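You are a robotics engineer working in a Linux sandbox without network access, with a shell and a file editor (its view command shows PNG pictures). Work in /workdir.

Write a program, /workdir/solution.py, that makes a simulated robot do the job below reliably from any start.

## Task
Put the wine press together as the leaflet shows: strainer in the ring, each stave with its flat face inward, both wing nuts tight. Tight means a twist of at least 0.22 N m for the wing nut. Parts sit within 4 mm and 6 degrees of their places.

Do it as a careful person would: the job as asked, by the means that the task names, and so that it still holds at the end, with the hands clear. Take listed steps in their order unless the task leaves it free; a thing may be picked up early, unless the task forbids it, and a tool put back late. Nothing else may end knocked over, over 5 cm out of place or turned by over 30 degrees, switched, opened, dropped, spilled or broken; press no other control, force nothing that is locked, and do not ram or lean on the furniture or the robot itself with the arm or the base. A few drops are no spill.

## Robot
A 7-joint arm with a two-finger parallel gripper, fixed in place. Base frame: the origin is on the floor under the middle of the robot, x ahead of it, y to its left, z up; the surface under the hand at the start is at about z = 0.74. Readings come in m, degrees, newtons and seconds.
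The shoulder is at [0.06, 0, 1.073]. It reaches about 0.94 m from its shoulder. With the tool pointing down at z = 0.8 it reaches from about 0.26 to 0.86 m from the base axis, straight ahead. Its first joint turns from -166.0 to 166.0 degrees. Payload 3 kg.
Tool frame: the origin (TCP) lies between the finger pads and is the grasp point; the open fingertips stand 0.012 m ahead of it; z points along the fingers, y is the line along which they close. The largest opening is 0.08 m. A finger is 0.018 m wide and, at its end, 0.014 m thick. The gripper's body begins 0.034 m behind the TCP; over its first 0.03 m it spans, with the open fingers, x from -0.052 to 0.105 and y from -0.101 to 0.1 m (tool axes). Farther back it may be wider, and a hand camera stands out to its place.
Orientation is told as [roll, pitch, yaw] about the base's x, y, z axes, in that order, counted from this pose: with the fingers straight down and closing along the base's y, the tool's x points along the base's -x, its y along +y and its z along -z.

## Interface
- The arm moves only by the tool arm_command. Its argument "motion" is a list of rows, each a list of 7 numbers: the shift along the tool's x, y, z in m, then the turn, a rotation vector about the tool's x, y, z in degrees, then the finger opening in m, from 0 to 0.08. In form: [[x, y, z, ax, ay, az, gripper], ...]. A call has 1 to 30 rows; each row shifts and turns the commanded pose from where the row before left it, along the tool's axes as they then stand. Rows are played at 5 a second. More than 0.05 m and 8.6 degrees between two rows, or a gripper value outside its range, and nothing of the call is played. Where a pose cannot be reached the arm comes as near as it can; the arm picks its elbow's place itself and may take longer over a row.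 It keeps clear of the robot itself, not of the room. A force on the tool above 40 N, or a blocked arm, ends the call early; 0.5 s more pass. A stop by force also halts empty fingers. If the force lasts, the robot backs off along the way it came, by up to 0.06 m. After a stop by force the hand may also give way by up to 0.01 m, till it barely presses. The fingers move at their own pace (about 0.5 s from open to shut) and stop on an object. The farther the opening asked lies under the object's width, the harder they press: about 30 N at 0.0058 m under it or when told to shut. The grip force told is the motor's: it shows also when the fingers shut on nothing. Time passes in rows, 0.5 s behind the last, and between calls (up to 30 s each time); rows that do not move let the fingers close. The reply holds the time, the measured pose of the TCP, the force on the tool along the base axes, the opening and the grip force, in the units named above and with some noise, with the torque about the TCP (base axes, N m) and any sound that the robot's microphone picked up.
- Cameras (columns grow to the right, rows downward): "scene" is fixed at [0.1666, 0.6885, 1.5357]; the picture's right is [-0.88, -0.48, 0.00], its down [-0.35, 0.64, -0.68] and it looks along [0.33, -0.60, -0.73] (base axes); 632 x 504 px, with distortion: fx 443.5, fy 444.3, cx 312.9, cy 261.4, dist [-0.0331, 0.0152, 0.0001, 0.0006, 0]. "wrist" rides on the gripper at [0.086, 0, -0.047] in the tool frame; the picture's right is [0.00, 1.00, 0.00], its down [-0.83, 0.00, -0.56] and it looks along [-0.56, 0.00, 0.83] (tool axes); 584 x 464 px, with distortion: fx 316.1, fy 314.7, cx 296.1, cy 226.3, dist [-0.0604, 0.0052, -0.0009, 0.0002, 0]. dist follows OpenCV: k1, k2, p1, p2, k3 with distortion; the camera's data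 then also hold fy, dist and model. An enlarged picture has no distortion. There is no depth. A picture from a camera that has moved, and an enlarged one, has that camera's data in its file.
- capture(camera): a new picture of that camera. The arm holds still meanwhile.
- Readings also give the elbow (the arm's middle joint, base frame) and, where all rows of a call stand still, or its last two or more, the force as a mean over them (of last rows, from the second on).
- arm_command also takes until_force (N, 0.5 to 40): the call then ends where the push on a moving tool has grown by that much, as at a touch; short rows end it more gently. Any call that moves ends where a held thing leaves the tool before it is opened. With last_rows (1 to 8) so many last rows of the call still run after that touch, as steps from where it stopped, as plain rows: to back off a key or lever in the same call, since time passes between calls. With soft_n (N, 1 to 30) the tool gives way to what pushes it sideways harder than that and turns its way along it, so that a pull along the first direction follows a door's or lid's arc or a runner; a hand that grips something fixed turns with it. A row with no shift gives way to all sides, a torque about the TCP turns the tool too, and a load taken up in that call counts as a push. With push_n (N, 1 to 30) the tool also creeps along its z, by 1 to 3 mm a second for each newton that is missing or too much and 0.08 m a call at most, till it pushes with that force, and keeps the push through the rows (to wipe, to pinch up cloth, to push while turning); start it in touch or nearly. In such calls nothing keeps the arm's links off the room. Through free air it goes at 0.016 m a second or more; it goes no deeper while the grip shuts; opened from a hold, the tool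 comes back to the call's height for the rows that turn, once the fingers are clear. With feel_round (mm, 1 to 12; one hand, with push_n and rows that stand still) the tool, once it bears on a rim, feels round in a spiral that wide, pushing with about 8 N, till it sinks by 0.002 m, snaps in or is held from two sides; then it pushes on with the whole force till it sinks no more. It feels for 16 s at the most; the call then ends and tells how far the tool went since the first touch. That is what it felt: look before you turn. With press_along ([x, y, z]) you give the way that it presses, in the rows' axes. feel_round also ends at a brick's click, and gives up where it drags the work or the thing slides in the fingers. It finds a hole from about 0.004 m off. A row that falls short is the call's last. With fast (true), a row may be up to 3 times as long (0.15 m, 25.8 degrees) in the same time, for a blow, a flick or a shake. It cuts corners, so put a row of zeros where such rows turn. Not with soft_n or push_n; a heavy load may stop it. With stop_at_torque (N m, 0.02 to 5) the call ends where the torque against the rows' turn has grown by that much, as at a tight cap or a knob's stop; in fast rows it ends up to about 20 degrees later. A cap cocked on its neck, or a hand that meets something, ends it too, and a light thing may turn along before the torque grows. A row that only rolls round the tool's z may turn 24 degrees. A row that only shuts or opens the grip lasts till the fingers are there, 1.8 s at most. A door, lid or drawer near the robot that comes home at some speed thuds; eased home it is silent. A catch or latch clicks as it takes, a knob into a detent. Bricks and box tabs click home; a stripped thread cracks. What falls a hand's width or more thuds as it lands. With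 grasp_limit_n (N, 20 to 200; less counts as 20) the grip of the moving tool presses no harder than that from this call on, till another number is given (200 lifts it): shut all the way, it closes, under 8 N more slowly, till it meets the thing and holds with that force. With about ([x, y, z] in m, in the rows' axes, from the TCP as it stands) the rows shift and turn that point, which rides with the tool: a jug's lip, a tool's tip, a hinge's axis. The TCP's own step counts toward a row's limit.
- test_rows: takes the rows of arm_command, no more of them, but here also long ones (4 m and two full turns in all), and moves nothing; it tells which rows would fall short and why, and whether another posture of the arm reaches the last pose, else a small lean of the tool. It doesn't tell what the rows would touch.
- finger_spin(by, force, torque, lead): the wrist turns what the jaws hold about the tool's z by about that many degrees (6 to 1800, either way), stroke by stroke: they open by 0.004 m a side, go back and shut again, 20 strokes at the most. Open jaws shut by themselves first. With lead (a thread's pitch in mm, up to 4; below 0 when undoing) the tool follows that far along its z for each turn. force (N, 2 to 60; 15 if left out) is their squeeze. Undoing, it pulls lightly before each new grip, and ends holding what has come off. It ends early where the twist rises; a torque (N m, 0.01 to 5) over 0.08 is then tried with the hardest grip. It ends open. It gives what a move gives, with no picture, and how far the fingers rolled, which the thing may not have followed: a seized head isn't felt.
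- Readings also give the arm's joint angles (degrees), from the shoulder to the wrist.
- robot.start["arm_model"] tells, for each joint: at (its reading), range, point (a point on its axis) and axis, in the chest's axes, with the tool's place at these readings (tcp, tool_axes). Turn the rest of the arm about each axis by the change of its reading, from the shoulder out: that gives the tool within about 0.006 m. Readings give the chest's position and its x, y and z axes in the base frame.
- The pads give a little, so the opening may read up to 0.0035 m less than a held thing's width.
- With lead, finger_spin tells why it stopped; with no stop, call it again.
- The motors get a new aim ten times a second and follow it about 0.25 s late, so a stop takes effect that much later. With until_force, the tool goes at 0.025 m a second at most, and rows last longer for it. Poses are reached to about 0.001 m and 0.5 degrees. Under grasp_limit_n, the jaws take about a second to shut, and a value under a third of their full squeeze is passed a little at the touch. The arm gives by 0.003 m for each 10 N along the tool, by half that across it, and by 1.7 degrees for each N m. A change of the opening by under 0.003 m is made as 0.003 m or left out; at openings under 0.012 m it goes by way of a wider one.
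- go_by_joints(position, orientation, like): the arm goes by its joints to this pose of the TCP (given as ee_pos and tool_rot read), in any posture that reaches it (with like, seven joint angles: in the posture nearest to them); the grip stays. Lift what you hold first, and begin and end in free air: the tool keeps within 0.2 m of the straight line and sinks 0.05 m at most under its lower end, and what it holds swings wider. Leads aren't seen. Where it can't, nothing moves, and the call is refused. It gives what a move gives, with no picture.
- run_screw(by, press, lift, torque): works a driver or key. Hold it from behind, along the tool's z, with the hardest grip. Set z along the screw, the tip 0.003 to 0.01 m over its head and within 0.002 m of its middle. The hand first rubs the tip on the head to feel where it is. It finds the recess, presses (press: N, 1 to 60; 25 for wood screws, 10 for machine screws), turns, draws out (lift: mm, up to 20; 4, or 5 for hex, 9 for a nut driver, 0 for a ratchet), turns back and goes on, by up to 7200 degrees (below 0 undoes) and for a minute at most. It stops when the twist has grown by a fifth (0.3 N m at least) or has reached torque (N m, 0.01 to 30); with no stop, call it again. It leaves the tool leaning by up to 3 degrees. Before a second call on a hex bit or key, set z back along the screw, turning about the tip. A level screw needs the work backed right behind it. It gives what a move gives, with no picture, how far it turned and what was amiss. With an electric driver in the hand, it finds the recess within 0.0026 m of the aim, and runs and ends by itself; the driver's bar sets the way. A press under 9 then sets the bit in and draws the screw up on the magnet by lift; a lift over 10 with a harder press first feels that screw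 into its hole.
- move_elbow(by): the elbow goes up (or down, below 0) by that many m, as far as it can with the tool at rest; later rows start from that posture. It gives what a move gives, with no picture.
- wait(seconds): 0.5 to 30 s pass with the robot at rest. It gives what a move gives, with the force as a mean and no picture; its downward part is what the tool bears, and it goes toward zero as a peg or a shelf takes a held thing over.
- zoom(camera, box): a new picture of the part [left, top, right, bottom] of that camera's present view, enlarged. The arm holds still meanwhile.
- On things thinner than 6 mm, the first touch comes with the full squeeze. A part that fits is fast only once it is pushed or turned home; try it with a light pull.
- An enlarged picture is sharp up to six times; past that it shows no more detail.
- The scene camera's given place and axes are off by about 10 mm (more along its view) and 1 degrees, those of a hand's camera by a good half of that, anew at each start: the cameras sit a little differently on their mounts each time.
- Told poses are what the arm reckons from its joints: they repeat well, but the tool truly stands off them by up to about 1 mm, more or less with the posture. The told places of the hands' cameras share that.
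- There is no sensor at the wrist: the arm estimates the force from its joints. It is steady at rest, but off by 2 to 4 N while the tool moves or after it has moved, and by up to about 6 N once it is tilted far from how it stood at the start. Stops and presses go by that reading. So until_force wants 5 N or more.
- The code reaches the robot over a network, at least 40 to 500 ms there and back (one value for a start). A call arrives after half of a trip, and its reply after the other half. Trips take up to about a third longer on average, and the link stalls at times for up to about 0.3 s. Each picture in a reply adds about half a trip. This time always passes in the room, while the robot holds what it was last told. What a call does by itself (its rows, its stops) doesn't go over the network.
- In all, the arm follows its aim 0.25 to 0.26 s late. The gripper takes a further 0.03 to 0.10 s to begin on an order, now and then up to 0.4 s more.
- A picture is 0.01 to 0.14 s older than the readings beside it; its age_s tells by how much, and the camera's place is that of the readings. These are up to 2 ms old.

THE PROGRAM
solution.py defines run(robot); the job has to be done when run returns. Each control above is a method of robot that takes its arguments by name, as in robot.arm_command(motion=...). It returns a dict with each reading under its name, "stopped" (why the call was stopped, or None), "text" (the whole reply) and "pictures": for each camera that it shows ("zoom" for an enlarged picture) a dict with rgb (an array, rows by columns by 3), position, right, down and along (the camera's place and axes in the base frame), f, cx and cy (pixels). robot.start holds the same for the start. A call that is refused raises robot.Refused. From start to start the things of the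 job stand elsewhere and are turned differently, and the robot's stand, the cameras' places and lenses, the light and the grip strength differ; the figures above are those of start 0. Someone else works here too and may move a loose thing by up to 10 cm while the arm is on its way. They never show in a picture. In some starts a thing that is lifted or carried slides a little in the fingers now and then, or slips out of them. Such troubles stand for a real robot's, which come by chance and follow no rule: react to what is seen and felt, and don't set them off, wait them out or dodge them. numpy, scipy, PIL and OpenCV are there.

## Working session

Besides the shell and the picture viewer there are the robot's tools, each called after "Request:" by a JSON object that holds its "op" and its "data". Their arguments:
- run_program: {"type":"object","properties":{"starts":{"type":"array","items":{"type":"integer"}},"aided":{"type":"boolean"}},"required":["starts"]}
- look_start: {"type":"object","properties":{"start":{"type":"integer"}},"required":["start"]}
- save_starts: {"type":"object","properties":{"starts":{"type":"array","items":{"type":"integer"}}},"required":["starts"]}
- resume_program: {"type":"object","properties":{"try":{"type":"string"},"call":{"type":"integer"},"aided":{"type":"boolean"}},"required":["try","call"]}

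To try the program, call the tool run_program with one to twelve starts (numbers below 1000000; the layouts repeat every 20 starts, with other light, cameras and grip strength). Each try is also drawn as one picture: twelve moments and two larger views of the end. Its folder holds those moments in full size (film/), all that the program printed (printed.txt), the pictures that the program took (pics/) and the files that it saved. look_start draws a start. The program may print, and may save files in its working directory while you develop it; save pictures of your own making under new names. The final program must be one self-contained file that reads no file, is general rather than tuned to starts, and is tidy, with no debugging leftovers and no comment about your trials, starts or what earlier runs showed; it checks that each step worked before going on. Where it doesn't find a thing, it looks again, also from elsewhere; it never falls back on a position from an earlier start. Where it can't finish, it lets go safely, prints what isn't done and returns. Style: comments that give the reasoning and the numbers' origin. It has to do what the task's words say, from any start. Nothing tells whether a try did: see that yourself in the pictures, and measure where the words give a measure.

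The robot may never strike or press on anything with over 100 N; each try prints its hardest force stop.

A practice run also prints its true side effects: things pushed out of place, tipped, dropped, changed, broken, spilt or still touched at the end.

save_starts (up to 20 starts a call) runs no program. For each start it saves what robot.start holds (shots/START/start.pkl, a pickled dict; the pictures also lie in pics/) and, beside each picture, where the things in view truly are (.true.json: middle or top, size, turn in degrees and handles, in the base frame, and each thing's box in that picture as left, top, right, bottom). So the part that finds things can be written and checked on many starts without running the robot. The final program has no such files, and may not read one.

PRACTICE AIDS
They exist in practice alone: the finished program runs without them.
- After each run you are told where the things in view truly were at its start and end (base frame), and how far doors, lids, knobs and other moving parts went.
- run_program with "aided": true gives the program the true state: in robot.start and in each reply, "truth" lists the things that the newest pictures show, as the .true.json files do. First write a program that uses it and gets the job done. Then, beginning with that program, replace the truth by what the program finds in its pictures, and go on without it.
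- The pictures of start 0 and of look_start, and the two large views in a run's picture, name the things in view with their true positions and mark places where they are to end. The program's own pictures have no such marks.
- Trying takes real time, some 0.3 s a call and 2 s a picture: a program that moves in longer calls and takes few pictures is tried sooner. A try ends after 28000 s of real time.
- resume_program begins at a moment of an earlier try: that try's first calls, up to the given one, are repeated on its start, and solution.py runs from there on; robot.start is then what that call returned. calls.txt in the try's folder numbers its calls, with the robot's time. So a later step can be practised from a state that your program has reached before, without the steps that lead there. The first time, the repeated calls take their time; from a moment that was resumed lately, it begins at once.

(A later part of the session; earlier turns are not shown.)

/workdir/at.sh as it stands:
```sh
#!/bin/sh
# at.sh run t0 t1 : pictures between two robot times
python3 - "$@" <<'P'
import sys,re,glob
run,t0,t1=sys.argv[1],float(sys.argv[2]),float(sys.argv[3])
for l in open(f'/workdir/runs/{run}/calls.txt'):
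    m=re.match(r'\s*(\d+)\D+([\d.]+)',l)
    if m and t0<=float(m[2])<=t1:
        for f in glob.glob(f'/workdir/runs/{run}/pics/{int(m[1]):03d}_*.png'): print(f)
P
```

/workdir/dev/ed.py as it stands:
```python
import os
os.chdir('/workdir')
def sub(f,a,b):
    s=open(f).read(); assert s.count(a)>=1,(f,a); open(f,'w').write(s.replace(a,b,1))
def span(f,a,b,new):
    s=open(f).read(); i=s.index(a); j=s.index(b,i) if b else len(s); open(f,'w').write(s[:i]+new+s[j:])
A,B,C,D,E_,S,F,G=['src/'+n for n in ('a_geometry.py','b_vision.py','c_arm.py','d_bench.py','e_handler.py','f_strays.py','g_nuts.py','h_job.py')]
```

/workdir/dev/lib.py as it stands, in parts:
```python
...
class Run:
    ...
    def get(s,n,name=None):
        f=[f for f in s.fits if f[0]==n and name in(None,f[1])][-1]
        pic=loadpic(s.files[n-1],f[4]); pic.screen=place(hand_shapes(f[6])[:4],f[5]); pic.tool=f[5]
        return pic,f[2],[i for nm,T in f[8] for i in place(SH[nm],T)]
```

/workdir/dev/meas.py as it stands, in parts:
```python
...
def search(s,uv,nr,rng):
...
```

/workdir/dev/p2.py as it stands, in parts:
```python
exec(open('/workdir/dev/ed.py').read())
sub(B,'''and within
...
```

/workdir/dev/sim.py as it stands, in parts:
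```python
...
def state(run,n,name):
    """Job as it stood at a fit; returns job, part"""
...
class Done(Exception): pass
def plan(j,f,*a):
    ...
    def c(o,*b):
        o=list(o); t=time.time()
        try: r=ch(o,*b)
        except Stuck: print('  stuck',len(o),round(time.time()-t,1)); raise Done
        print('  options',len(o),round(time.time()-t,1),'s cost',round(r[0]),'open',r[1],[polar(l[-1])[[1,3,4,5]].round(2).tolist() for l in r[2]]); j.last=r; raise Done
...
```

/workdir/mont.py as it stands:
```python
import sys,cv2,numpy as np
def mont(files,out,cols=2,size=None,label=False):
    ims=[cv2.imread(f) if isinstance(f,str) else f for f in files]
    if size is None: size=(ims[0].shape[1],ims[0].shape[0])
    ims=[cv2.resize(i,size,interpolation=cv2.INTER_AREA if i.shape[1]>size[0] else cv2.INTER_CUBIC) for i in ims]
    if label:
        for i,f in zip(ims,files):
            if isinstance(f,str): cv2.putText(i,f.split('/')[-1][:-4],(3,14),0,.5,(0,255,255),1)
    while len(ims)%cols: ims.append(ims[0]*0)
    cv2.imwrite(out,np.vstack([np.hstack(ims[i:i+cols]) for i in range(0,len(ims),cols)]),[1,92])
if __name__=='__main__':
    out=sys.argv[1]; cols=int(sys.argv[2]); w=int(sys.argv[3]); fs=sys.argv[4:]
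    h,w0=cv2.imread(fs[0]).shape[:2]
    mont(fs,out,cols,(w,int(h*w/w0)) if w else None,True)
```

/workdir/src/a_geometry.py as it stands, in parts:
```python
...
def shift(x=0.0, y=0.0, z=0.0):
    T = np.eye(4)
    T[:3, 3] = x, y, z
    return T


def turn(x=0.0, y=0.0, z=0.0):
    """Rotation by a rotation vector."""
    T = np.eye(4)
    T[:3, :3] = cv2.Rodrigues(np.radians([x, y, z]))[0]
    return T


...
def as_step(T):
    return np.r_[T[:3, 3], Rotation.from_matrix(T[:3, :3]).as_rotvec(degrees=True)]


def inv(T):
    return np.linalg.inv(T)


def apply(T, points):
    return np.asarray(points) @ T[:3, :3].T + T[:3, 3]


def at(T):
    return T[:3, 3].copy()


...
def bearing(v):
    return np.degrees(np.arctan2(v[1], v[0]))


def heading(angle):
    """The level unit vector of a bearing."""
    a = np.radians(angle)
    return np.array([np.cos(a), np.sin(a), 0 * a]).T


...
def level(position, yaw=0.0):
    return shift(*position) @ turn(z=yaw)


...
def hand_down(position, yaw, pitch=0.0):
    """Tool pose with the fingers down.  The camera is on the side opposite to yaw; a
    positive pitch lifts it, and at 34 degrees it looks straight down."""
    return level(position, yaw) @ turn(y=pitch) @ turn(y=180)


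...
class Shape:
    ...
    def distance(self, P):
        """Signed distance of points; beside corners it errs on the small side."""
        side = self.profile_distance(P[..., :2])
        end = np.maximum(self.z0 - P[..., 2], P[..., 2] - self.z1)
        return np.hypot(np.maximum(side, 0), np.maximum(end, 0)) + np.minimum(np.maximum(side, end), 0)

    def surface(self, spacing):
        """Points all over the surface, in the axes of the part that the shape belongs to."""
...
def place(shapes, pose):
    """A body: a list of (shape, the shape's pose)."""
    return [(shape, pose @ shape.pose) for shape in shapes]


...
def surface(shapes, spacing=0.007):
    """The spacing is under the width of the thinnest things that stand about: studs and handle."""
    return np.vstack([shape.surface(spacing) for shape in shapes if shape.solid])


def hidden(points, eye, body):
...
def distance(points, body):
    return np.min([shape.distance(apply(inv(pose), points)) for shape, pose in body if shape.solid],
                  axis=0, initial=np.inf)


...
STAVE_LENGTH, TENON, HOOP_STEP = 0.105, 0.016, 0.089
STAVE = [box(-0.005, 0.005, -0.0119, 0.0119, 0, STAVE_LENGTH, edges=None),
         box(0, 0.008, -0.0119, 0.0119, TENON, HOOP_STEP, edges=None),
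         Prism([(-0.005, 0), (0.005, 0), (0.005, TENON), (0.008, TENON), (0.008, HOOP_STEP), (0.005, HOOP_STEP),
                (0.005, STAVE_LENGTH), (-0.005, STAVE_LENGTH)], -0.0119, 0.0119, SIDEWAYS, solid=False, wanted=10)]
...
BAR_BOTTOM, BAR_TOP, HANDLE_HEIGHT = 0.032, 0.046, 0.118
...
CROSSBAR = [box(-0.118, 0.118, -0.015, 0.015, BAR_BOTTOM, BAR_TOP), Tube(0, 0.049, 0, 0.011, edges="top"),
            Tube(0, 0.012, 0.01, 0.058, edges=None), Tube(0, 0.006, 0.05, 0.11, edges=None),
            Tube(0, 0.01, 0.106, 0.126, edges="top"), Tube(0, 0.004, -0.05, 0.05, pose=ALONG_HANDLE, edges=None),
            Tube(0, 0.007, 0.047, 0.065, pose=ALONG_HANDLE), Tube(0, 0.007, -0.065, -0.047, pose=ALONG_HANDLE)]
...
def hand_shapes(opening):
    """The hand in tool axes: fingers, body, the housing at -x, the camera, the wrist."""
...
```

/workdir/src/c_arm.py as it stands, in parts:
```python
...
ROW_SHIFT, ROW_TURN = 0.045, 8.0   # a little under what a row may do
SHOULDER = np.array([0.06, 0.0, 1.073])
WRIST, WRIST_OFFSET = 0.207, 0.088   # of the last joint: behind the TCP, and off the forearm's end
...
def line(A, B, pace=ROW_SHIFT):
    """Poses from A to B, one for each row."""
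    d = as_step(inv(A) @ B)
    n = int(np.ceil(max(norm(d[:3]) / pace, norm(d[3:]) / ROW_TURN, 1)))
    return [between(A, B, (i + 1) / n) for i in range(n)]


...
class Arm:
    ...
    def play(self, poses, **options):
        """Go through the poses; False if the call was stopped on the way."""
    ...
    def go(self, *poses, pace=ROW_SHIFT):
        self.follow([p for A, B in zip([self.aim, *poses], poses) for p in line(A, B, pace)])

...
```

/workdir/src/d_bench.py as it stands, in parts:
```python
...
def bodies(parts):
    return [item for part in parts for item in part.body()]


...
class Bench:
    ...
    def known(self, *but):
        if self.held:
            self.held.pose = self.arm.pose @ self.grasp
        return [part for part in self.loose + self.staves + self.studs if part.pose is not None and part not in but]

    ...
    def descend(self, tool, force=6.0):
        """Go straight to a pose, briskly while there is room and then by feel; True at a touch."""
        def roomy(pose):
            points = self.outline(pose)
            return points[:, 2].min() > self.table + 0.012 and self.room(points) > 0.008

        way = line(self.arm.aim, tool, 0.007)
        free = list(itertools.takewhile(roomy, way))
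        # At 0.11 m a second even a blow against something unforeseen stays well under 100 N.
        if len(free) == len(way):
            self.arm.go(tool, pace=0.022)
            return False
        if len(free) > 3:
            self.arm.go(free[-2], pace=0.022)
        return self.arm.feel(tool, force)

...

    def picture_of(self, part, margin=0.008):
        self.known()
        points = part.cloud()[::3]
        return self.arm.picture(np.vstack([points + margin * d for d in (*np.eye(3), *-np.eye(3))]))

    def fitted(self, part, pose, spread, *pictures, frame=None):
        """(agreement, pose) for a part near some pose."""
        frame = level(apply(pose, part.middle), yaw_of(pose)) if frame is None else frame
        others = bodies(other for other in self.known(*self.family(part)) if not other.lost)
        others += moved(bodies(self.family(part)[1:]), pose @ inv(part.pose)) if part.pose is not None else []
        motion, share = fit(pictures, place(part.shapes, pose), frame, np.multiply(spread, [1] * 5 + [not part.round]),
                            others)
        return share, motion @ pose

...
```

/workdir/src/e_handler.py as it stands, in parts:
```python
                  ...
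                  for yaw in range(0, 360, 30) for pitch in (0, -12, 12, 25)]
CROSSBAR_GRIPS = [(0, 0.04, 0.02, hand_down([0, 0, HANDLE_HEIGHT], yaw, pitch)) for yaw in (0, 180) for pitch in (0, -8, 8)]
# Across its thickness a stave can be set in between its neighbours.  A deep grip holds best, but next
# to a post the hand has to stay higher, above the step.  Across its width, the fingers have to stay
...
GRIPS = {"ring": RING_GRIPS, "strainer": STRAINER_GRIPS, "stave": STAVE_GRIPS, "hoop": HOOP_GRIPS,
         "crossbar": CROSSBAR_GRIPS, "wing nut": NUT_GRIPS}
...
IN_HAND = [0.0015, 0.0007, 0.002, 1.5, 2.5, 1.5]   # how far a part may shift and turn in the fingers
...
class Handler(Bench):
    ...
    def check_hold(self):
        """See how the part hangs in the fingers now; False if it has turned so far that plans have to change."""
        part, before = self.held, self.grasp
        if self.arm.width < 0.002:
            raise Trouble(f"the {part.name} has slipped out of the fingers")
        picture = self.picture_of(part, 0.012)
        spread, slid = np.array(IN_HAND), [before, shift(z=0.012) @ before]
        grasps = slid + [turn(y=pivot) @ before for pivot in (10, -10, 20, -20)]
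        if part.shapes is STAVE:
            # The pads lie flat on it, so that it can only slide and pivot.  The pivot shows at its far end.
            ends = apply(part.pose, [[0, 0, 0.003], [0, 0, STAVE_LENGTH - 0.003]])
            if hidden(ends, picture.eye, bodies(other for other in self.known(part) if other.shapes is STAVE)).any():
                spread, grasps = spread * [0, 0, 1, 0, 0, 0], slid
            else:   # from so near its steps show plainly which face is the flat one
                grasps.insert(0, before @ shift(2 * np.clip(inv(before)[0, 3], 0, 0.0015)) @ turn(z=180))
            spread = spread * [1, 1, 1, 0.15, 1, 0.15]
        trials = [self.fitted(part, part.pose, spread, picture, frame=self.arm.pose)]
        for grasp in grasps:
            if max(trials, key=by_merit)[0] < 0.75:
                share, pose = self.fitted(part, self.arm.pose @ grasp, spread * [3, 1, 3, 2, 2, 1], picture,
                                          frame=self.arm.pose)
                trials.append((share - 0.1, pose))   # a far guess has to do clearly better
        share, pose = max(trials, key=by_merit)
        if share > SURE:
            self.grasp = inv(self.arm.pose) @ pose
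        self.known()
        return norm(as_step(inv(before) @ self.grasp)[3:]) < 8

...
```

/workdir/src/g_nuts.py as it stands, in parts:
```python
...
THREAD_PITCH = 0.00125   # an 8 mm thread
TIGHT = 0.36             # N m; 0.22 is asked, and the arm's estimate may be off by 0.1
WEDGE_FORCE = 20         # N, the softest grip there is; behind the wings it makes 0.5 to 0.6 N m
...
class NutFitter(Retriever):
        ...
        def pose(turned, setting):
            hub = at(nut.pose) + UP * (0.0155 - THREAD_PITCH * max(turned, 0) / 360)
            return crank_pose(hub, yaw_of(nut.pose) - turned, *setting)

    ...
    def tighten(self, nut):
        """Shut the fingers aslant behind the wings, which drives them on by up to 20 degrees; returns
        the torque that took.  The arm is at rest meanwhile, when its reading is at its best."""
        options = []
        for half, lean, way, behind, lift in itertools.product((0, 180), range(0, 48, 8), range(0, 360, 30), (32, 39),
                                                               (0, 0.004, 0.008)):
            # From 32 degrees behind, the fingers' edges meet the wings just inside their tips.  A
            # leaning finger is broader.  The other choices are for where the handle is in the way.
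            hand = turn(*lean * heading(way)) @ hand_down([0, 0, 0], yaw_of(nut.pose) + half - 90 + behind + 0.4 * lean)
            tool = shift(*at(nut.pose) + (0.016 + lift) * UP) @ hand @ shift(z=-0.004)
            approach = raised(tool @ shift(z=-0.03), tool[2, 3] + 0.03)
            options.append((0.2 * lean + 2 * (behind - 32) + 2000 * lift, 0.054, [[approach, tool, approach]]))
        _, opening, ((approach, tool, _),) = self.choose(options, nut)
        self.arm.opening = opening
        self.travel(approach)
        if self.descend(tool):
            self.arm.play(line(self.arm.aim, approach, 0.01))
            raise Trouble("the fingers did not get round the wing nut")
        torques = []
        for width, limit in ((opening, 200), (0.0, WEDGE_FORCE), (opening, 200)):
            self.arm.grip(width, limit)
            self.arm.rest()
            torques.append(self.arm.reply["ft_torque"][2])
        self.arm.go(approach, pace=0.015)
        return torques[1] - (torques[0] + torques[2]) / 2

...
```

```bash
cd /workdir; python3 - <<'P'
import json,glob,numpy as np,collections
for s in range(20):
    out={}; off=None
    for f in glob.glob(f'shots/{s}/pics/*.true.json'):
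        for t in json.load(open(f))['things']:
            p=t['centre']; r=round(float(np.hypot(p[0]-.06,p[1])),2)
            out.setdefault(t['name'],set()).add(r)
            if 'crossbar' in t['name']: off=round((t['yaw']-np.degrees(np.arctan2(p[1],p[0]-.06))+90)%180-90)
    print(s,{k.split()[-1]:max(v) for k,v in out.items() if k.split()[-1] in('pan','ring','strainer','stave','hoop','crossbar','nut')},off)
P
```

```text
0 {'pan': 0.45, 'ring': 0.34, 'strainer': 0.34, 'stave': 0.7, 'hoop': 0.49} None
1 {'pan': 0.53, 'ring': 0.54, 'strainer': 0.41, 'stave': 0.73, 'hoop': 0.66} None
2 {'pan': 0.43, 'ring': 0.44, 'strainer': 0.67, 'stave': 0.73, 'hoop': 0.59} None
3 {'pan': 0.47, 'ring': 0.48, 'strainer': 0.66, 'stave': 0.72, 'hoop': 0.66} None
4 {'pan': 0.38, 'ring': 0.45, 'strainer': 0.37, 'stave': 0.66, 'hoop': 0.59} None
5 {'pan': 0.43, 'ring': 0.41, 'strainer': 0.5, 'stave': 0.72, 'hoop': 0.57} None
6 {'pan': 0.53, 'ring': 0.53, 'strainer': 0.8, 'stave': 0.78, 'hoop': 0.61} None
7 {'pan': 0.52, 'ring': 0.51, 'strainer': 0.46, 'stave': 0.7, 'hoop': 0.69} None
8 {'pan': 0.53, 'ring': 0.57, 'strainer': 0.45, 'stave': 0.73, 'hoop': 0.71} None
9 {'pan': 0.51, 'ring': 0.51, 'strainer': 0.39, 'stave': 0.72, 'hoop': 0.68} None
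10 {'pan': 0.46, 'ring': 0.42, 'strainer': 0.48, 'stave': 0.78, 'hoop': 0.54} None
11 {'pan': 0.48, 'ring': 0.49, 'strainer': 0.65, 'stave': 0.71, 'hoop': 0.67} None
12 {'pan': 0.45, 'ring': 0.37, 'strainer': 0.44, 'stave': 0.77, 'hoop': 0.58} None
13 {'pan': 0.49, 'ring': 0.54, 'strainer': 0.4, 'stave': 0.66, 'hoop': 0.71} None
14 {'pan': 0.56, 'ring': 0.51, 'strainer': 0.56, 'stave': 0.8, 'hoop': 0.64} None
15 {'pan': 0.69, 'ring': 0.47, 'strainer': 0.5, 'stave': 0.77, 'hoop': 0.63} None
16 {'pan': 0.56, 'ring': 0.54, 'strainer': 0.43, 'stave': 0.72, 'hoop': 0.65} None
17 {'pan': 0.54, 'ring': 0.48, 'strainer': 0.44, 'stave': 0.74, 'hoop': 0.63} None
18 {'pan': 0.53, 'ring': 0.59, 'strainer': 0.74, 'stave': 0.64, 'hoop': 0.66} None
19 {'pan': 0.57, 'ring': 0.58, 'strainer': 0.75, 'stave': 0.82, 'hoop': 0.72} None
```

```bash
cd /workdir; python3 - <<'P'
import re,glob,numpy as np,collections
R=collections.defaultdict(lambda:collections.defaultdict(list))
for f in sorted(glob.glob('runs/03*/log.txt')):
    s=int(f.split('start')[1].split('/')[0])
    for l in open(f):
        m=re.search(r'fit \d+_(crossbar|wingnut) pic \d+ +([\d.]+) .*\[\[(.*)\] yaw (\S+)',l)
        if m and float(m[2])>.7:
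            p=[float(x) for x in m[3].split()]
            if p[2]<.76:
                v=(round(float(np.hypot(p[0]-.06,p[1])),2),round((float(m[4])-np.degrees(np.arctan2(p[1],p[0]-.06))+90)%180-90,-1))
                if v not in R[s][m[1]]: R[s][m[1]].append(v)
for s in sorted(R): print(s,[(a,int(b)) for a,b in R[s]['crossbar']],max([a for a,b in R[s]['wingnut']],default=0))
P
```

```text
0 [(0.59, 70)] 0.71
2 [(0.66, 60)] 0.62
3 [(0.71, 50)] 0.53
4 [(0.63, 50)] 0.6
5 [(0.62, 70)] 0.82
6 [(0.72, 80)] 0.69
7 [(0.77, 50)] 0.82
8 [(0.72, 60), (0.73, 60)] 0.66
9 [(0.71, 40), (0.71, 50)] 0.51
10 [(0.61, 80)] 0.62
11 [(0.65, 50)] 0.51
12 [(0.52, 70)] 0
13 [(0.69, 40)] 0.75
14 [(0.72, 50)] 0.75
15 [(0.69, 60)] 0.79
16 [(0.73, 60)] 0.82
17 [(0.68, 60)] 0.67
18 [(0.82, 70)] 0.72
19 [(0.74, 60)] 0.73
```

```bash
cd /workdir; mkdir -p bak/ctx8; cp src/*.py bak/ctx8/; python3 - <<'P'
exec(open('dev/ed.py').read())
sub(D,'''        # At 0.11 m a second even a blow against something unforeseen stays well under 100 N.
        if len(free) == len(way):
            self.arm.go(tool, pace=0.022)
            return False
        if len(free) > 3:
            self.arm.go(free[-2], pace=0.022)
''','''        if len(free) == len(way):
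            self.arm.go(tool, pace=ROW_SINK)
            return False
        if len(free) > 3:
            self.arm.go(free[-2], pace=ROW_SINK)
''')
sub(D,'briskly while there is room and then by feel','plainly while there is room and then by feel')
sub(C,'''SHOULDER = np''','''# A stop at 40 N acts 0.3 s late, and the arm gives by 0.3 mm a newton.  So at 0.04 m a second even
# something unforeseen is met with 80 N at the most.
ROW_SINK = 0.008
SHOULDER = np''')
span(E_,'CROSSBAR_GRIPS = ','# Across its thickness','''# On the handle's hub.  For reach the hand may lean and turn, as far as the handle stays clear of it.
CROSSBAR_GRIPS = [(abs(skew) + 0.5 * abs(pitch), 0.04, 0.02, hand_down([0, 0, HANDLE_HEIGHT], yaw + skew, pitch))
                  for yaw in (0, 180) for skew in (0, 20, -20) for pitch in range(-24, 33, 8)]
''')
span(E_,'        picture = self.picture_of(part, 0.012)\n        spread, slid','        trials = [self.fitted(part, part.pose','''        slid = [shift(z=slide) @ before for slide in ((0, 0.012, 0.024) if part.shapes is STAVE else (0, 0.012))]
        picture = self.picture_of(part, 0.012, self.arm.pose @ slid[-1])
        spread, grasps = np.array(IN_HAND), slid + [turn(y=pivot) @ before for pivot in (10, -10, 20, -20)]
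        if part.shapes is STAVE:
            # The pads lie flat on it, so that it can hardly but slide and pivot.  The pivot shows at its far end.
            spread = spread * [1, 1, 1, 0.2, 1, 0.15]
            ends = apply(part.pose, [[0, 0, 0.003], [0, 0, STAVE_LENGTH - 0.003]])
            if hidden(ends, picture.eye, bodies(other for other in self.known(part) if other.shapes is STAVE)).any():
                spread, grasps = spread * [0, 0.5, 0.5, 1, 0, 0], slid[:2]
            else:   # from so near its steps show plainly which face is the flat one
                grasps.insert(0, before @ shift(2 * np.clip(inv(before)[0, 3], 0, 0.0015)) @ turn(z=180))
''')
span(D,'    def picture_of(','    def fitted(','''    def picture_of(self, part, margin=0.008, *poses):
        """An enlarged picture of a part, which would also show it in some other poses."""
        self.known()
        points = np.vstack([apply(pose, part.points[::3]) for pose in (part.pose, *poses)])
        return self.arm.picture(np.vstack([points + margin * d for d in (*np.eye(3), *-np.eye(3))]))

''')
sub(F,'TIGHT = 0.36             #','TIGHT = 0.4              #')
sub(F,'''            options.append((0.2 * lean + 2 * (behind - 32) + 2000 * lift, 0.054, [[approach, tool, approach]]))''',
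'''            uneven = 100 * hand[2, 1] ** 2   # where one finger stands higher, it may pass over its wing
            options.append((0.2 * lean + uneven + 2 * (behind - 32) + 2000 * lift, 0.054, [[approach, tool, approach]]))''')
sub(F,'''        self.arm.go(approach, pace=0.015)
''','''        self.arm.play(line(self.arm.aim, approach, 0.015))   # the wings may have pushed the hand aside
''')
P
cd dev; cat > t41.py <<'P'
from sim import *
R=Run('036_start12')
for n in (78,81,83):
    fs=[f for f in R.fits if f[0]==n and f[1]=='stave']; print(n,len(fs))
f78=[f for f in R.fits if f[0]==78 and f[1]=='stave'][-1]
g=inv(f78[5])@f78[2]
for n in (81,83,84):
    j,part=state('036_start12',n,'stave')
    pic,_,_=R.get(n,'stave')
    j.held=part; j.grasp=g.copy(); j.arm.picture=lambda *a:pic
    ft=j.fitted
    def ff(*a,**k):
        r=ft(*a,**k); print('   ',round(r[0],2),(as_step(inv(j.arm.pose)@r[1]@inv(g))*[1e3,1e3,1e3,1,1,1]).round(1)); return r
    j.fitted=ff
    j.known(); print(n,j.check_hold(),(as_step(j.grasp@inv(g))*[1e3,1e3,1e3,1,1,1]).round(1))
P
python3 t41.py
```

```text
78 1
81 3
83 3
    0.83 [ 0.   0.3  0.4 -0.2 -0.   0. ]
81 True [ 0.   0.3  0.4 -0.2 -0.   0. ]
    0.8 [ 0.   0.4 -0.1 -0.3 -0.  -0. ]
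83 True [ 0.   0.4 -0.1 -0.3 -0.  -0. ]
    0.95 [ 0.1  0.2 -0.4 -0.4  0.5  0. ]
84 True [ 0.1  0.2 -0.4 -0.4  0.5  0. ]
```

```bash
cd /workdir; python3 - <<'P'
exec(open('dev/ed.py').read())
sub(E_,'if max(trials, key=by_merit)[0] < 0.75:','if max(trials, key=by_merit)[0] < 0.85:')
P
cd dev; cat > t42.py <<'P'
from sim import *
S=surface(CROSSBAR,.002)
print(min(distance(S,place(hand_shapes(.04)[4:],g[3])).min() for g in CROSSBAR_GRIPS), min(distance(S[S[:,2]>.1][abs(S[S[:,2]>.1][:,0])>.0101],place(hand_shapes(.02)[:4],g[3])).min() for g in CROSSBAR_GRIPS))
R=Run('036_start18'); n=[f[0] for f in R.fits if f[1]=='wing nut'][-1]
j,_=state('036_start18',n,'wing nut'); c=j.crossbar; p0=c.pose.copy()
way=bearing(at(p0)-SHOULDER)
for r in (.78,.817,.84,.86,.88):
    for off in (40,65,90):
        c.pose=level(np.r_[(SHOULDER+r*heading(way+4))[:2],p0[2,3]],way+4+off)
        print(r,off,end=' '); plan(j,j.choose_grip,c,GRIPS['crossbar'],j.seats[c])
c.pose=p0; plan(j,j.choose_grip,c,GRIPS['crossbar'],j.seats[c])
P
python3 t42.py
```

```text
0.0046852151276346315 0.0015589862572122307
0.78 40   options 96 0.2 s cost 0 open 0.04 [[0.78, 40.0, 0.0, -0.0], [0.53, 178.11, 0.0, 0.0]]
0.78 65   options 96 0.2 s cost 0 open 0.04 [[0.78, 65.0, 0.0, -0.0], [0.53, 178.11, 0.0, 0.0]]
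0.78 90   options 96 0.2 s cost 0 open 0.04 [[0.78, 90.0, 0.0, 0.0], [0.53, 178.11, 0.0, 0.0]]
0.817 40   options 96 0.2 s cost 8 open 0.04 [[0.82, 40.0, 10.28, -12.26], [0.53, 178.11, 0.53, 15.99]]
0.817 65   options 96 0.2 s cost 12 open 0.04 [[0.82, 65.0, 21.75, -10.14], [0.53, 178.11, 0.79, 23.99]]
0.817 90   options 96 0.2 s cost 32 open 0.04 [[0.82, 110.0, -22.55, -8.21], [0.53, 18.11, -7.46, 22.81]]
0.84 40   options 96 0.2 s cost 12 open 0.04 [[0.84, 40.0, 15.43, -18.39], [0.53, 178.11, 0.79, 23.99]]
0.84 65   options 96 0.2 s cost 32 open 0.04 [[0.84, 45.0, 16.97, -16.97], [0.53, 158.11, 8.95, 22.27]]
0.84 90   stuck 96 0.0
0.86 40   options 96 0.2 s cost 32 open 0.04 [[0.86, 20.0, 8.21, -22.55], [0.53, 158.11, 8.95, 22.27]]
0.86 65   stuck 96 0.0
0.86 90   stuck 96 0.0
0.88 40   options 96 0.2 s cost 36 open 0.04 [[0.88, 200.0, 10.94, -30.07], [0.53, -21.89, 11.93, 29.69]]
0.88 65   stuck 96 0.0
0.88 90   stuck 96 0.0
  options 96 0.2 s cost 12 open 0.04 [[0.82, 65.69, 21.87, -9.88], [0.53, 178.11, 0.79, 23.99]]
```

```bash
cd /workdir; awk '$1>250 && $1<1300' runs/036_start11/log.txt | grep -v -E "fit +pic|choose|review|UNTWIST|feel False|fit [0-9]+_(pan|rack|ring|crossbar)" | awk '!/fit [0-9]+_stave/ || $6>0.58 || /HELD/' | uniq | cut -c1-170 | head -150
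```

```text
 250.3   fit 113_stave pic 52  0.93 [ 0.2 -0.2 -1. ][-0.  -0.1  0.1] [[0.6717 0.2951 0.7457] yaw -118.9 lean 0.1]
 256.0   grip 0.0 27.6 | p [0.6728 0.2926 0.8357] pol [-54.  16.  12.] F [0.2, -1.4, 1.1] T [-0.06, -0.02, -0.04] w 0.0126 
 257.4 take stave 15s 
 259.1   STOP 24 {} | p [0.6726 0.2925 0.9735] pol [-54.  16.  12.] F [0.4, 0.0, 1.0] T [-0.05, -0.13, -0.16] w 0.0 stopped in row 4: the held thing left the tool; th
 259.1 !! bring the arm did not get to its aim (stopped in row 4: the held thing left the tool; the commanded pose is now the measured one)
 259.1 !! set_in the arm did not get to its aim (stopped in row 4: the held thing left the tool; the commanded pose is now the measured one)
 261.0 recover  1s 
 261.0 ===== stave 2 1
 285.4   fit 114_stave pic 53  0.82 [ 0.6 -2.2  2.6][ 0.3  2.2 -1.6] [[0.672  0.2964 0.7556] yaw -119.0 lean 20.2]
 285.4   fit 115_stave pic 53  0.79 [ 1.8 -2.4  2.7][  1.2   1.9 -46.3] [[0.6722 0.2963 0.7557] yaw -118.7 lean 20.2]
 285.4   fit 117_stave pic 53  0.67 [-2.1 -4.2 -0.8][ 0.2  2.7 -0.5] [[0.6674 0.173  0.7458] yaw 60.5 lean 2.7]
 285.4   fit 118_stave pic 53  0.71 [-1.8 -4.1 -1. ][0.1 2.4 1. ] [[0.6187 0.2003 0.7456] yaw 62.0 lean 2.4]
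 285.4   fit 119_stave pic 53  0.68 [-2.4 -2.4 -0.7][ 0.8  1.7 -1.6] [[0.5692 0.2291 0.7458] yaw 59.4 lean 1.9]
 285.4   fit 120_stave pic 53  0.67 [-2.3 -4.6 -1.4][0.1 2.8 1.5] [[0.6925 0.218  0.7452] yaw 62.5 lean 2.8]
 285.4   fit 121_stave pic 53  0.63 [-1.5 -3.7 -1.2][0.1 2.  2. ] [[0.6443 0.2461 0.7454] yaw 63.0 lean 2.0]
 285.4   fit 122_stave pic 53  0.64 [-1.8 -5.  -0.6][-0.1  2.9  1.1] [[0.595  0.2719 0.746 ] yaw 62.1 lean 2.9]
 285.4   fit 123_stave pic 53  0.67 [-1.9 -4.1 -1. ][ 0.1  2.1 -0. ] [[0.5459 0.3    0.7455] yaw 61.0 lean 2.1]
 285.4   fit 124_stave pic 53  0.69 [-2.  -3.8 -0.7][ 0.2  2.5 -1. ] [[0.6201 0.3186 0.7459] yaw 60.0 lean 2.5]
 285.4   fit 125_stave pic 53  0.64 [-2.1 -3.6 -1.2][ 0.2  2.1 -1.1] [[0.5709 0.346  0.7454] yaw 59.9 lean 2.1]
 285.4 scan stave 38s 
 323.9   fit 126_stave pic 57  0.74 [0.1 0.  0.4][0.1 0.2 0.3] [[0.6721 0.2964 0.756 ] yaw -118.6 lean 20.4]
 323.9   fit 127_stave pic 57  0.74 [-0. -0.  0.][-0. -0.  0.] [[0.6721 0.2964 0.756 ] yaw -118.6 lean 20.4]
 323.9 identify stave 22s True
 323.9 find stave 61s 
 328.8   fit 129_stave pic 61  0.98 [ 0.1  0.1 -0. ][ 0.   0.1 -0.2] [[0.6723 0.2965 0.756 ] yaw -118.9 lean 20.5]
 332.9   fit 130_stave pic 62  0.98 [1.2 1.7 0.1][-0.   0.8 -0.2] [[0.6734 0.2981 0.7561] yaw -118.8 lean 21.2]
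 338.8   grip 0.0 27.7 | p [0.6549 0.2636 0.8606] pol [37.  0.  0.] F [0.3, -2.3, -0.2] T [0.1, -0.17, -0.08] w 0.023 
 340.1   STOP 3 {} | p [0.6553 0.2642 0.8842] pol [37.  0.  0.] F [-0.9, -0.6, -1.2] T [-0.04, -0.34, -0.09] w 0.0 stopped in row 3: the held thing left the tool; th
 340.1 !! take the arm did not get to its aim (stopped in row 3: the held thing left the tool; the commanded pose is now the measured one)
 342.3 recover  2s 
 342.3 ===== stave 2 2
 360.6   fit 131_stave pic 63  0.81 [-2.7 -8.5  4.1][ 0.4  1.9 -1.8] [[0.6621 0.2801 0.7612] yaw -119.2 lean 19.9]
 360.6   fit 132_stave pic 63  0.61 [-18.7  -3.7  -3.9][ -1.5   1.5 -16.3] [[0.5483 0.3733 0.7412] yaw -85.5 lean 79.7]
 360.6   fit 133_stave pic 63  0.74 [-3.5 -6.  -1.2][0.4 3.8 0.2] [[0.6661 0.1711 0.7454] yaw 61.2 lean 3.8]
 360.6   fit 134_stave pic 63  0.68 [-1.8 -4.1 -1.2][0.1 2.4 0.8] [[0.6188 0.2002 0.7454] yaw 61.8 lean 2.5]
 360.6   fit 135_stave pic 63  0.71 [-2.2 -3.  -1. ][ 0.6  2.  -1.3] [[0.5694 0.2284 0.7456] yaw 59.7 lean 2.1]
 360.6   fit 136_stave pic 63  0.69 [-2.4 -4.4 -1.1][0.3 2.8 0.5] [[0.6924 0.2183 0.7455] yaw 61.5 lean 2.8]
 360.6   fit 137_stave pic 63  0.83 [-0.9 -2.6 -1.2][ 0.  -3.7  0.9] [[0.6449 0.2472 0.7454] yaw 61.9 lean 3.7]
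 360.6   fit 138_stave pic 63  0.66 [-1.9 -3.8 -1.4][0.3 2.1 1.7] [[0.5949 0.2731 0.7451] yaw 62.7 lean 2.1]
 360.6   fit 139_stave pic 63  0.7 [-2.  -3.7 -1.4][0.2 2.  0.1] [[0.5458 0.3005 0.7452] yaw 61.1 lean 2.0]
 360.6   fit 140_stave pic 63  0.68 [-2.2 -4.2 -1.8][ 0.1  2.5 -0. ] [[0.6199 0.3182 0.7448] yaw 61.0 lean 2.5]
 360.6   fit 141_stave pic 63  0.63 [-2.2 -3.6 -1.2][ 0.3  2.2 -1. ] [[0.5709 0.346  0.7453] yaw 60.0 lean 2.2]
 360.6 scan stave 37s 
 404.8   fit 142_stave pic 67  0.86 [ 4.3 -3.2 12.1][ 0.3  1.9 -2.2] [[0.6617 0.2799 0.7612] yaw -119.6 lean 19.9]
 404.8   fit 144_stave pic 67  0.72 [-1.9 -4.1 -1.5][ 0.   2.5 -0. ] [[0.6676 0.1731 0.745 ] yaw 61.0 lean 2.5]
 404.8   fit 145_stave pic 67  0.68 [-1.8 -4.2 -0.8][0.1 2.  2.4] [[0.6187 0.2002 0.7457] yaw 63.4 lean 2.0]
 404.8   fit 146_stave pic 67  0.69 [-1.6 -3.4 -0.7][0.2 1.6 1.9] [[0.57   0.228  0.7458] yaw 62.9 lean 1.6]
 404.8   fit 147_stave pic 67  0.71 [-2.2 -3.5 -1.1][0.4 1.9 1.3] [[0.5204 0.2551 0.7455] yaw 62.3 lean 1.9]
 404.8   fit 148_stave pic 67  0.77 [-1.6 -3.8 -1.1][-0.   2.5 -0. ] [[0.6932 0.2189 0.7454] yaw 61.0 lean 2.5]
 404.8   fit 149_stave pic 67  0.74 [-1.4 -3.7 -1.5][-0.1 -2.9  1.6] [[0.6443 0.2462 0.7451] yaw 62.6 lean 2.9]
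 404.8   fit 150_stave pic 67  0.73 [-2.4 -4.5 -0.4][0.3 2.7 1.5] [[0.5944 0.2724 0.7462] yaw 62.5 lean 2.7]
 404.8   fit 151_stave pic 67  0.71 [-2.1 -4.1 -1. ][0.2 2.1 1.5] [[0.5458 0.3001 0.7456] yaw 62.5 lean 2.1]
 404.8   fit 152_stave pic 67  0.64 [-2.7 -4.5 -0.8][0.3 2.6 1.7] [[0.6194 0.318  0.7458] yaw 62.7 lean 2.6]
 404.8   fit 153_stave pic 67  0.69 [-2.1 -4.8 -1.1][-0.2  2.5  0.8] [[0.5709 0.3448 0.7455] yaw 61.7 lean 2.5]
 404.8 scan stave 48s 
 449.6   fit 154_stave pic 71  0.78 [ 0.7 -0.4 -0.2][ 0.4 -0.1 -0.2] [[0.3806 0.3639 0.7893] yaw -17.8 lean 0.4]
 449.6 scan stave 46s 
 497.8 identify stave 26s False
 518.1 identify stave 11s False
 534.2 identify stave 11s False
 552.3 identify stave 11s False
 580.9 identify stave 14s False
 603.5 identify stave 14s False
 619.4 identify stave 11s False
 640.6 identify stave 10s False
 661.8 identify stave 13s False
 683.0 identify stave 12s False
 712.8 identify stave 14s False
 731.8 identify stave 11s False
 752.8 identify stave 10s False
 786.0 identify stave 12s False
 807.5 identify stave 10s False
 822.9 identify stave 9s False
 852.7 identify stave 15s False
 875.2 identify stave 15s False
 897.5 identify stave 14s False
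 897.5 !! find the stave is nowhere to be seen
 900.2 recover  1s 
 900.2 ===== stave 2 3
 904.8   fit 155_stave pic 139  0.93 [ 0.2 -0.3 -0.5][ 0.  -0.1  0.1] [[0.695  0.2223 0.746 ] yaw -118.9 lean 0.2]
 910.5   fit 156_stave pic 140  0.87 [ 1.   0.  -0.4][0.3 0.2 0.1] [[0.696  0.2224 0.7456] yaw -118.8 lean 0.4]
 916.3   grip 0.0 27.4 | p [0.6956 0.2212 0.8338] pol [-48.   7.   6.] F [-0.6, -1.5, 1.4] T [0.06, -0.23, -0.13] w 0.0126 
 917.5 take stave 14s 
 924.1   fit 157_stave pic 141 HELD 0.88 [-0.4 -1.1  0.2][-0.8  0.6  0. ] [[0.38   0.3923 0.9526] yaw 12.7 lean 1.1]
 924.1 bring  9s 
 932.5   fit 160_stave pic 144 HELD 0.24 [-0.   0.   0.2][-0. -0.  0.] [[0.3832 0.3931 0.8134] yaw 12.2 lean 0.4]
 932.5   fit 161_stave pic 144 HELD 0.24 [-0.   0.   0.2][-0. -0.  0.] [[0.3832 0.3931 0.8134] yaw 12.2 lean 0.4]
 932.5   fit 162_stave pic 144 HELD 0.23 [-0.5  1.9 12. ][-0. -0.  0.] [[0.3832 0.3931 0.8134] yaw 12.2 lean 0.4]
 936.1   fit 164_stave pic 146 HELD 0.4 [-0.   0.   0.2][-0. -0.  0.] [[0.3823 0.3929 0.8012] yaw 12.2 lean 0.4]
 936.1   fit 165_stave pic 146 HELD 0.4 [-0.   0.   0.2][-0. -0.  0.] [[0.3823 0.3929 0.8013] yaw 12.2 lean 0.4]
 936.1   fit 166_stave pic 146 HELD 0.28 [ 0.1 -0.3 -1.8][-0. -0.  0.] [[0.3829 0.3907 0.7874] yaw 12.2 lean 0.4]
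 936.1 set_in  25s 
 938.7   grip 0.02 0.1 | p [0.3828 0.3939 0.889 ] pol [51. -8.  5.] F [-2.5, -1.1, 0.8] T [0.07, -0.46, -0.04] w 0.0196 
 940.1 let_go  3s 
 942.1   fit 167_stave pic 147  0.96 [-0.3 -0.2 -0. ][ 0.5  0.2 -0.5] [[0.3812 0.3929 0.7897] yaw 11.6 lean 0.4]
 942.1   fit 168_stave pic 147  0.94 [-0.3 -0.3 -5.7][ 0.6  0.2 -0.5] [[0.3812 0.3928 0.7901] yaw 11.6 lean 0.5]
 942.1 inspect stave 2s (array([-0.    , -0.0006, -0.    ]), np.float64(0.698697209935742))
 942.1 ===== stave 3 0
 946.5   fit 169_stave pic 149  0.85 [-0.3 -0.2 -0.3][-0.2 -0.   0.1] [[0.6217 0.3222 0.7463] yaw -118.9 lean 0.2]
 952.2   fit 170_stave pic 150  0.84 [ 0.   0.1 -1. ][ 0.6 -0.  -0.1] [[0.6217 0.3224 0.7453] yaw -119.0 lean 0.4]
 958.0   grip 0.0 28.1 | p [0.6202 0.3218 0.8322] pol [121.  -0.  -0.] F [-2.4, -0.2, 3.1] T [0.02, -0.26, -0.06] w 0.0126 
 959.4 take stave 15s 
 968.3   fit 171_stave pic 151 HELD 0.77 [-0.6 -1.1  0.6][-0.4  0.8 -0. ] [[0.368  0.4178 0.9525] yaw 42.3 lean 0.8]
 968.3 bring  13s 
 976.7   fit 174_stave pic 154 HELD 0.86 [-0.5 -0.   0.6][-0.1  0.3 -0. ] [[0.3667 0.4196 0.8133] yaw 41.8 lean 0.4]
 982.2   fit 176_stave pic 156 HELD 0.84 [ 0.2 -0.6  0.4][-0.5  0.2  0. ] [[0.3682 0.4189 0.7905] yaw 42.4 lean 1.0]
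 982.2 set_in  30s 
 984.9   grip 0.02 0.1 | p [0.3692 0.4202 0.8758] pol [-101.   -0.   -1.] F [-1.6, -1.5, 0.6] T [0.19, -0.2, -0.07] w 0.0194 
 986.2 let_go  3s 
 988.4   fit 177_stave pic 157  0.89 [-0.1  0.3  0.1][-0.3  0.1  0.3] [[0.3679 0.4194 0.7899] yaw 42.2 lean 0.4]
 988.4   fit 178_stave pic 157  0.66 [-2.   2.  -1.7][ 1.3  0.1 -1. ] [[0.366  0.4211 0.7941] yaw 41.0 lean 1.2]
 988.4 inspect stave 2s (array([-0.0002,  0.0006,  0.0001]), np.float64(0.39005609832634425))
 988.4 ===== stave 4 0
 996.7 identify rack 3s True
 996.7 find rack 3s 
1022.7   fit 182_stave pic 161  0.59 [1.  1.3 0.2][ 0.   5.9 -0.7] [[0.647  0.2509 0.7461] yaw -119.6 lean 5.9]
1022.7   fit 183_stave pic 161  0.6 [0.5 0.4 0. ][ 0.1  0.4 -0.1] [[0.6475 0.2514 0.7462] yaw -119.7 lean 6.3]
1022.7 identify stave 16s False
1042.7   fit 184_stave pic 164  0.69 [ -1.1 -10.3  -2. ][ 1.6 -4.1 -4.6] [[0.6622 0.2801 0.7612] yaw -119.1 lean 19.9]
1042.7   fit 186_stave pic 164  0.71 [-2.2 -3.7 -0.8][0.2 2.4 0.8] [[0.6677 0.1733 0.7451] yaw 61.9 lean 2.4]
1042.7   fit 187_stave pic 164  0.62 [-1.7 -3.1  0.1][0.2 1.5 1.6] [[0.6191 0.201  0.746 ] yaw 62.7 lean 1.5]
1042.7   fit 188_stave pic 164  0.64 [-2.  -6.4 -0.4][-0.6  3.7  0.5] [[0.5698 0.2247 0.7455] yaw 61.6 lean 3.7]
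1042.7   fit 189_stave pic 164  0.71 [-2.3 -3.9 -0.5][ 0.1  2.5 -1.3] [[0.5205 0.2544 0.7454] yaw 59.8 lean 2.5]
1042.7   fit 190_stave pic 164  0.59 [-3.4 -3.5 -0.5][ 1.  -2.4 -0.3] [[0.6426 0.2461 0.7454] yaw 60.8 lean 2.5]
1042.7   fit 191_stave pic 164  0.74 [-2.3 -5.4  0.1][-0.3  3.4  0.6] [[0.5947 0.2713 0.7461] yaw 61.7 lean 3.4]
1042.7   fit 192_stave pic 164  0.72 [-2.1 -3.3 -0.1][ 0.2  2.3 -0.5] [[0.5458 0.3004 0.7458] yaw 60.6 lean 2.3]
1042.7   fit 193_stave pic 164  0.68 [-2.  -4.6 -0.8][-0.2  2.8  1.3] [[0.5711 0.3447 0.7451] yaw 62.4 lean 2.8]
1042.7 scan stave 35s 
1081.5 identify stave 22s False
1095.1   fit 195_stave pic 171  0.59 [2.5 2.4 1. ][0.6 1.5 0.2] [[0.645  0.2486 0.7464] yaw -119.1 lean 3.8]
1095.1   fit 196_stave pic 171  0.6 [ 2.   2.1 -0.4][0.5 2.  0.4] [[0.647  0.2507 0.746 ] yaw -118.6 lean 5.8]
1095.1 identify stave 8s False
1119.5   fit 197_stave pic 174  0.86 [ 0.1  0.6 -0.5][ 0.1 -0.   2. ] [[0.3798 0.3638 0.7894] yaw -16.1 lean 0.1]
1119.5   fit 198_stave pic 174  0.94 [-0.3 -0.  -1. ][-0.2  0.   1. ] [[0.381  0.3927 0.7889] yaw 13.0 lean 0.3]
1119.5   fit 199_stave pic 174  0.9 [ 0.   0.2 -0.9][-0.1 -0.1  2.2] [[0.368  0.4193 0.7889] yaw 44.1 lean 0.2]
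1119.5   fit 200_stave pic 174  0.6 [0.3 0.1 2.5][-2.  -4.4  0.5] [[0.3376 0.3253 0.7924] yaw -77.5 lean 4.8]
1119.5 scan stave 38s 
1158.7 identify stave 20s False
1187.1   fit 202_stave pic 181  0.6 [-0.3 -0.3  0.6][-0.1 -0.3  0.1] [[0.6469 0.2508 0.7469] yaw -119.8 lean 5.7]
1187.1 identify stave 16s True
1187.1 find stave 16s 
1187.1 find stave 159s 
1193.2   fit 203_stave pic 185  0.84 [ 0.2 -0.5 -0.3][ 0.2 -0.1  0.8] [[0.6471 0.2504 0.7466] yaw -118.9 lean 5.6]
1197.2   fit 204_stave pic 186  0.89 [ 0.2 -0.5 -0.6][ 0.4 -0.2  0.7] [[0.6471 0.2503 0.7463] yaw -119.0 lean 5.5]
1201.1   feel True left [  0.6   2.2 -22.9] | p [0.6413 0.2397 0.8727] pol [-52.   4.  -4.] F [0.5, -0.5, 1.4] T [0.09, -0.12, -0.06] w 0.0194 stopped in row 3: the force
1201.1 !! take the hand met something on its way to the stave
1203.3 recover  2s 
1203.3 ===== stave 4 1
1207.3   fit 205_stave pic 188  0.84 [ 0.6 -0.   0.3][ 0.4 -0.   0.1] [[0.6705 0.177  0.7462] yaw -118.8 lean 0.4]
1212.9   fit 206_stave pic 189  0.82 [ 0.5  0.6 -0.1][0.2 0.4 0.1] [[0.671  0.1776 0.7461] yaw -118.7 lean 0.7]
```

```bash
cd /workdir; R=runs/036_start11; python3 mont.py v/a.jpg 4 400 $(./at.sh 036_start11 325 362) $(./at.sh 036_start11 1188 1200); ./at.sh 036_start11 325 362;  awk '$1>1203 && $1<1900' runs/036_start11/log.txt | grep -E "=====|!!|identify stave|scan|take|set_down|grip 0.0 " | uniq | cut -c1-150
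```

```text
/workdir/runs/036_start11/pics/255_zoom.png
/workdir/runs/036_start11/pics/259_zoom.png
/workdir/runs/036_start11/pics/264_zoom.png
/workdir/runs/036_start11/pics/269_zoom.png
/workdir/runs/036_start11/pics/274_zoom.png
1203.3 ===== stave 4 1
1218.7   grip 0.0 27.9 | p [0.6692 0.1758 0.8339] pol [-45.  -0.  -1.] F [-0.9, -1.7, 1.6] T [0.04, -0.06, -0.01] w 0.0126 
1219.9 take stave 14s 
1249.6 ===== stave 5 0
1265.4   grip 0.0 27.7 | p [0.5709 0.3483 0.8324] pol [117.   0.   0.] F [-0.7, 0.1, -0.2] T [-0.05, -0.3, -0.01] w 0.0126 
1266.8 take stave 13s 
1302.5 ===== stave 6 0
1317.8   grip 0.0 28.0 | p [0.5975 0.2772 0.8492] pol [-56.  -0.  -0.] F [0.0, -0.1, 1.2] T [0.09, -0.28, 0.0] w 0.0094 
1319.2 take stave 12s 
1347.7 ===== stave 7 0
1362.9   grip 0.0 28.3 | p [0.6211 0.2043 0.8494] pol [130.   1.   0.] F [0.3, -0.5, 1.6] T [-0.1, -0.12, -0.07] w 0.0094 
1364.3 take stave 12s 
1389.8 ===== stave 8 0
1406.4   grip 0.0 28.4 | p [0.5474 0.3026 0.8328] pol [119.   0.   0.] F [-0.2, -0.9, 2.1] T [-0.01, -0.3, 0.0] w 0.0126 
1407.8 take stave 12s 
1433.4 ===== stave 9 0
1449.8   grip 0.0 28.4 | p [0.5712 0.23   0.8329] pol [127.  -0.  -0.] F [0.6, 0.1, 1.4] T [-0.01, -0.11, -0.07] w 0.0126 
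1451.0 take stave 13s 
1501.4 ===== stave 10 0
1520.2   grip 0.0 28.5 | p [0.5224 0.257  0.8329] pol [-58.  -1.  -0.] F [-0.1, -0.6, 1.1] T [0.08, -0.22, -0.08] w 0.0126 
1521.6 take stave 14s 
1554.2 ===== stave 11 0
1581.9 scan stave 38s 
1621.1 identify stave 21s True
1634.5   grip 0.0 28.3 | p [0.6456 0.2488 0.8658] pol [39. -0. -0.] F [0.0, -1.1, 0.9] T [0.12, -0.1, 0.02] w 0.023 
1635.8 !! take the arm did not get to its aim (stopped in row 3: the held thing left the tool; the commanded pose is now the measured one)
1638.2 ===== stave 11 1
1656.5 scan stave 38s 
1696.9 identify stave 22s True
1711.0   grip 0.0 27.7 | p [0.6489 0.2522 0.8695] pol [37. -3.  3.] F [-1.0, -0.8, 1.2] T [0.02, -0.24, -0.04] w 0.0232 
1712.1 take stave 11s 
1734.5 ===== stave 12 0
1749.9   grip 0.0 28.6 | p [0.6418 0.2415 0.8502] pol [128.   4.  -4.] F [-0.7, 0.9, 1.2] T [0.05, -0.28, -0.02] w 0.0094 
1751.1 take stave 12s 
1774.3 ===== hoop 0
1793.1   grip 0.0 28.4 | p [-0.1235  0.6435  0.76  ] pol [179.  -0.   0.] F [-0.7, -0.1, 0.6] T [-0.07, -0.3, -0.07] w 0.0043 
1794.3 take hoop 14s 
1814.4 ===== laying out a wing nut 0
1839.6   grip 0.0 28.2 | p [0.4581 0.0753 0.7563] pol [103.  22.   5.] F [-0.6, -0.6, 1.5] T [0.11, -0.18, -0.13] w 0.0452 
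1840.8 take wing nut 13s 
1869.1 set_down wing nut 36s 
1869.1 ===== laying out a wing nut 0
1899.3   grip 0.0 28.0 | p [0.5108 0.0558 0.7559] pol [-59. -20. -12.] F [0.4, 0.0, 0.1] T [0.0, -0.14, -0.17] w 0.0452 
```

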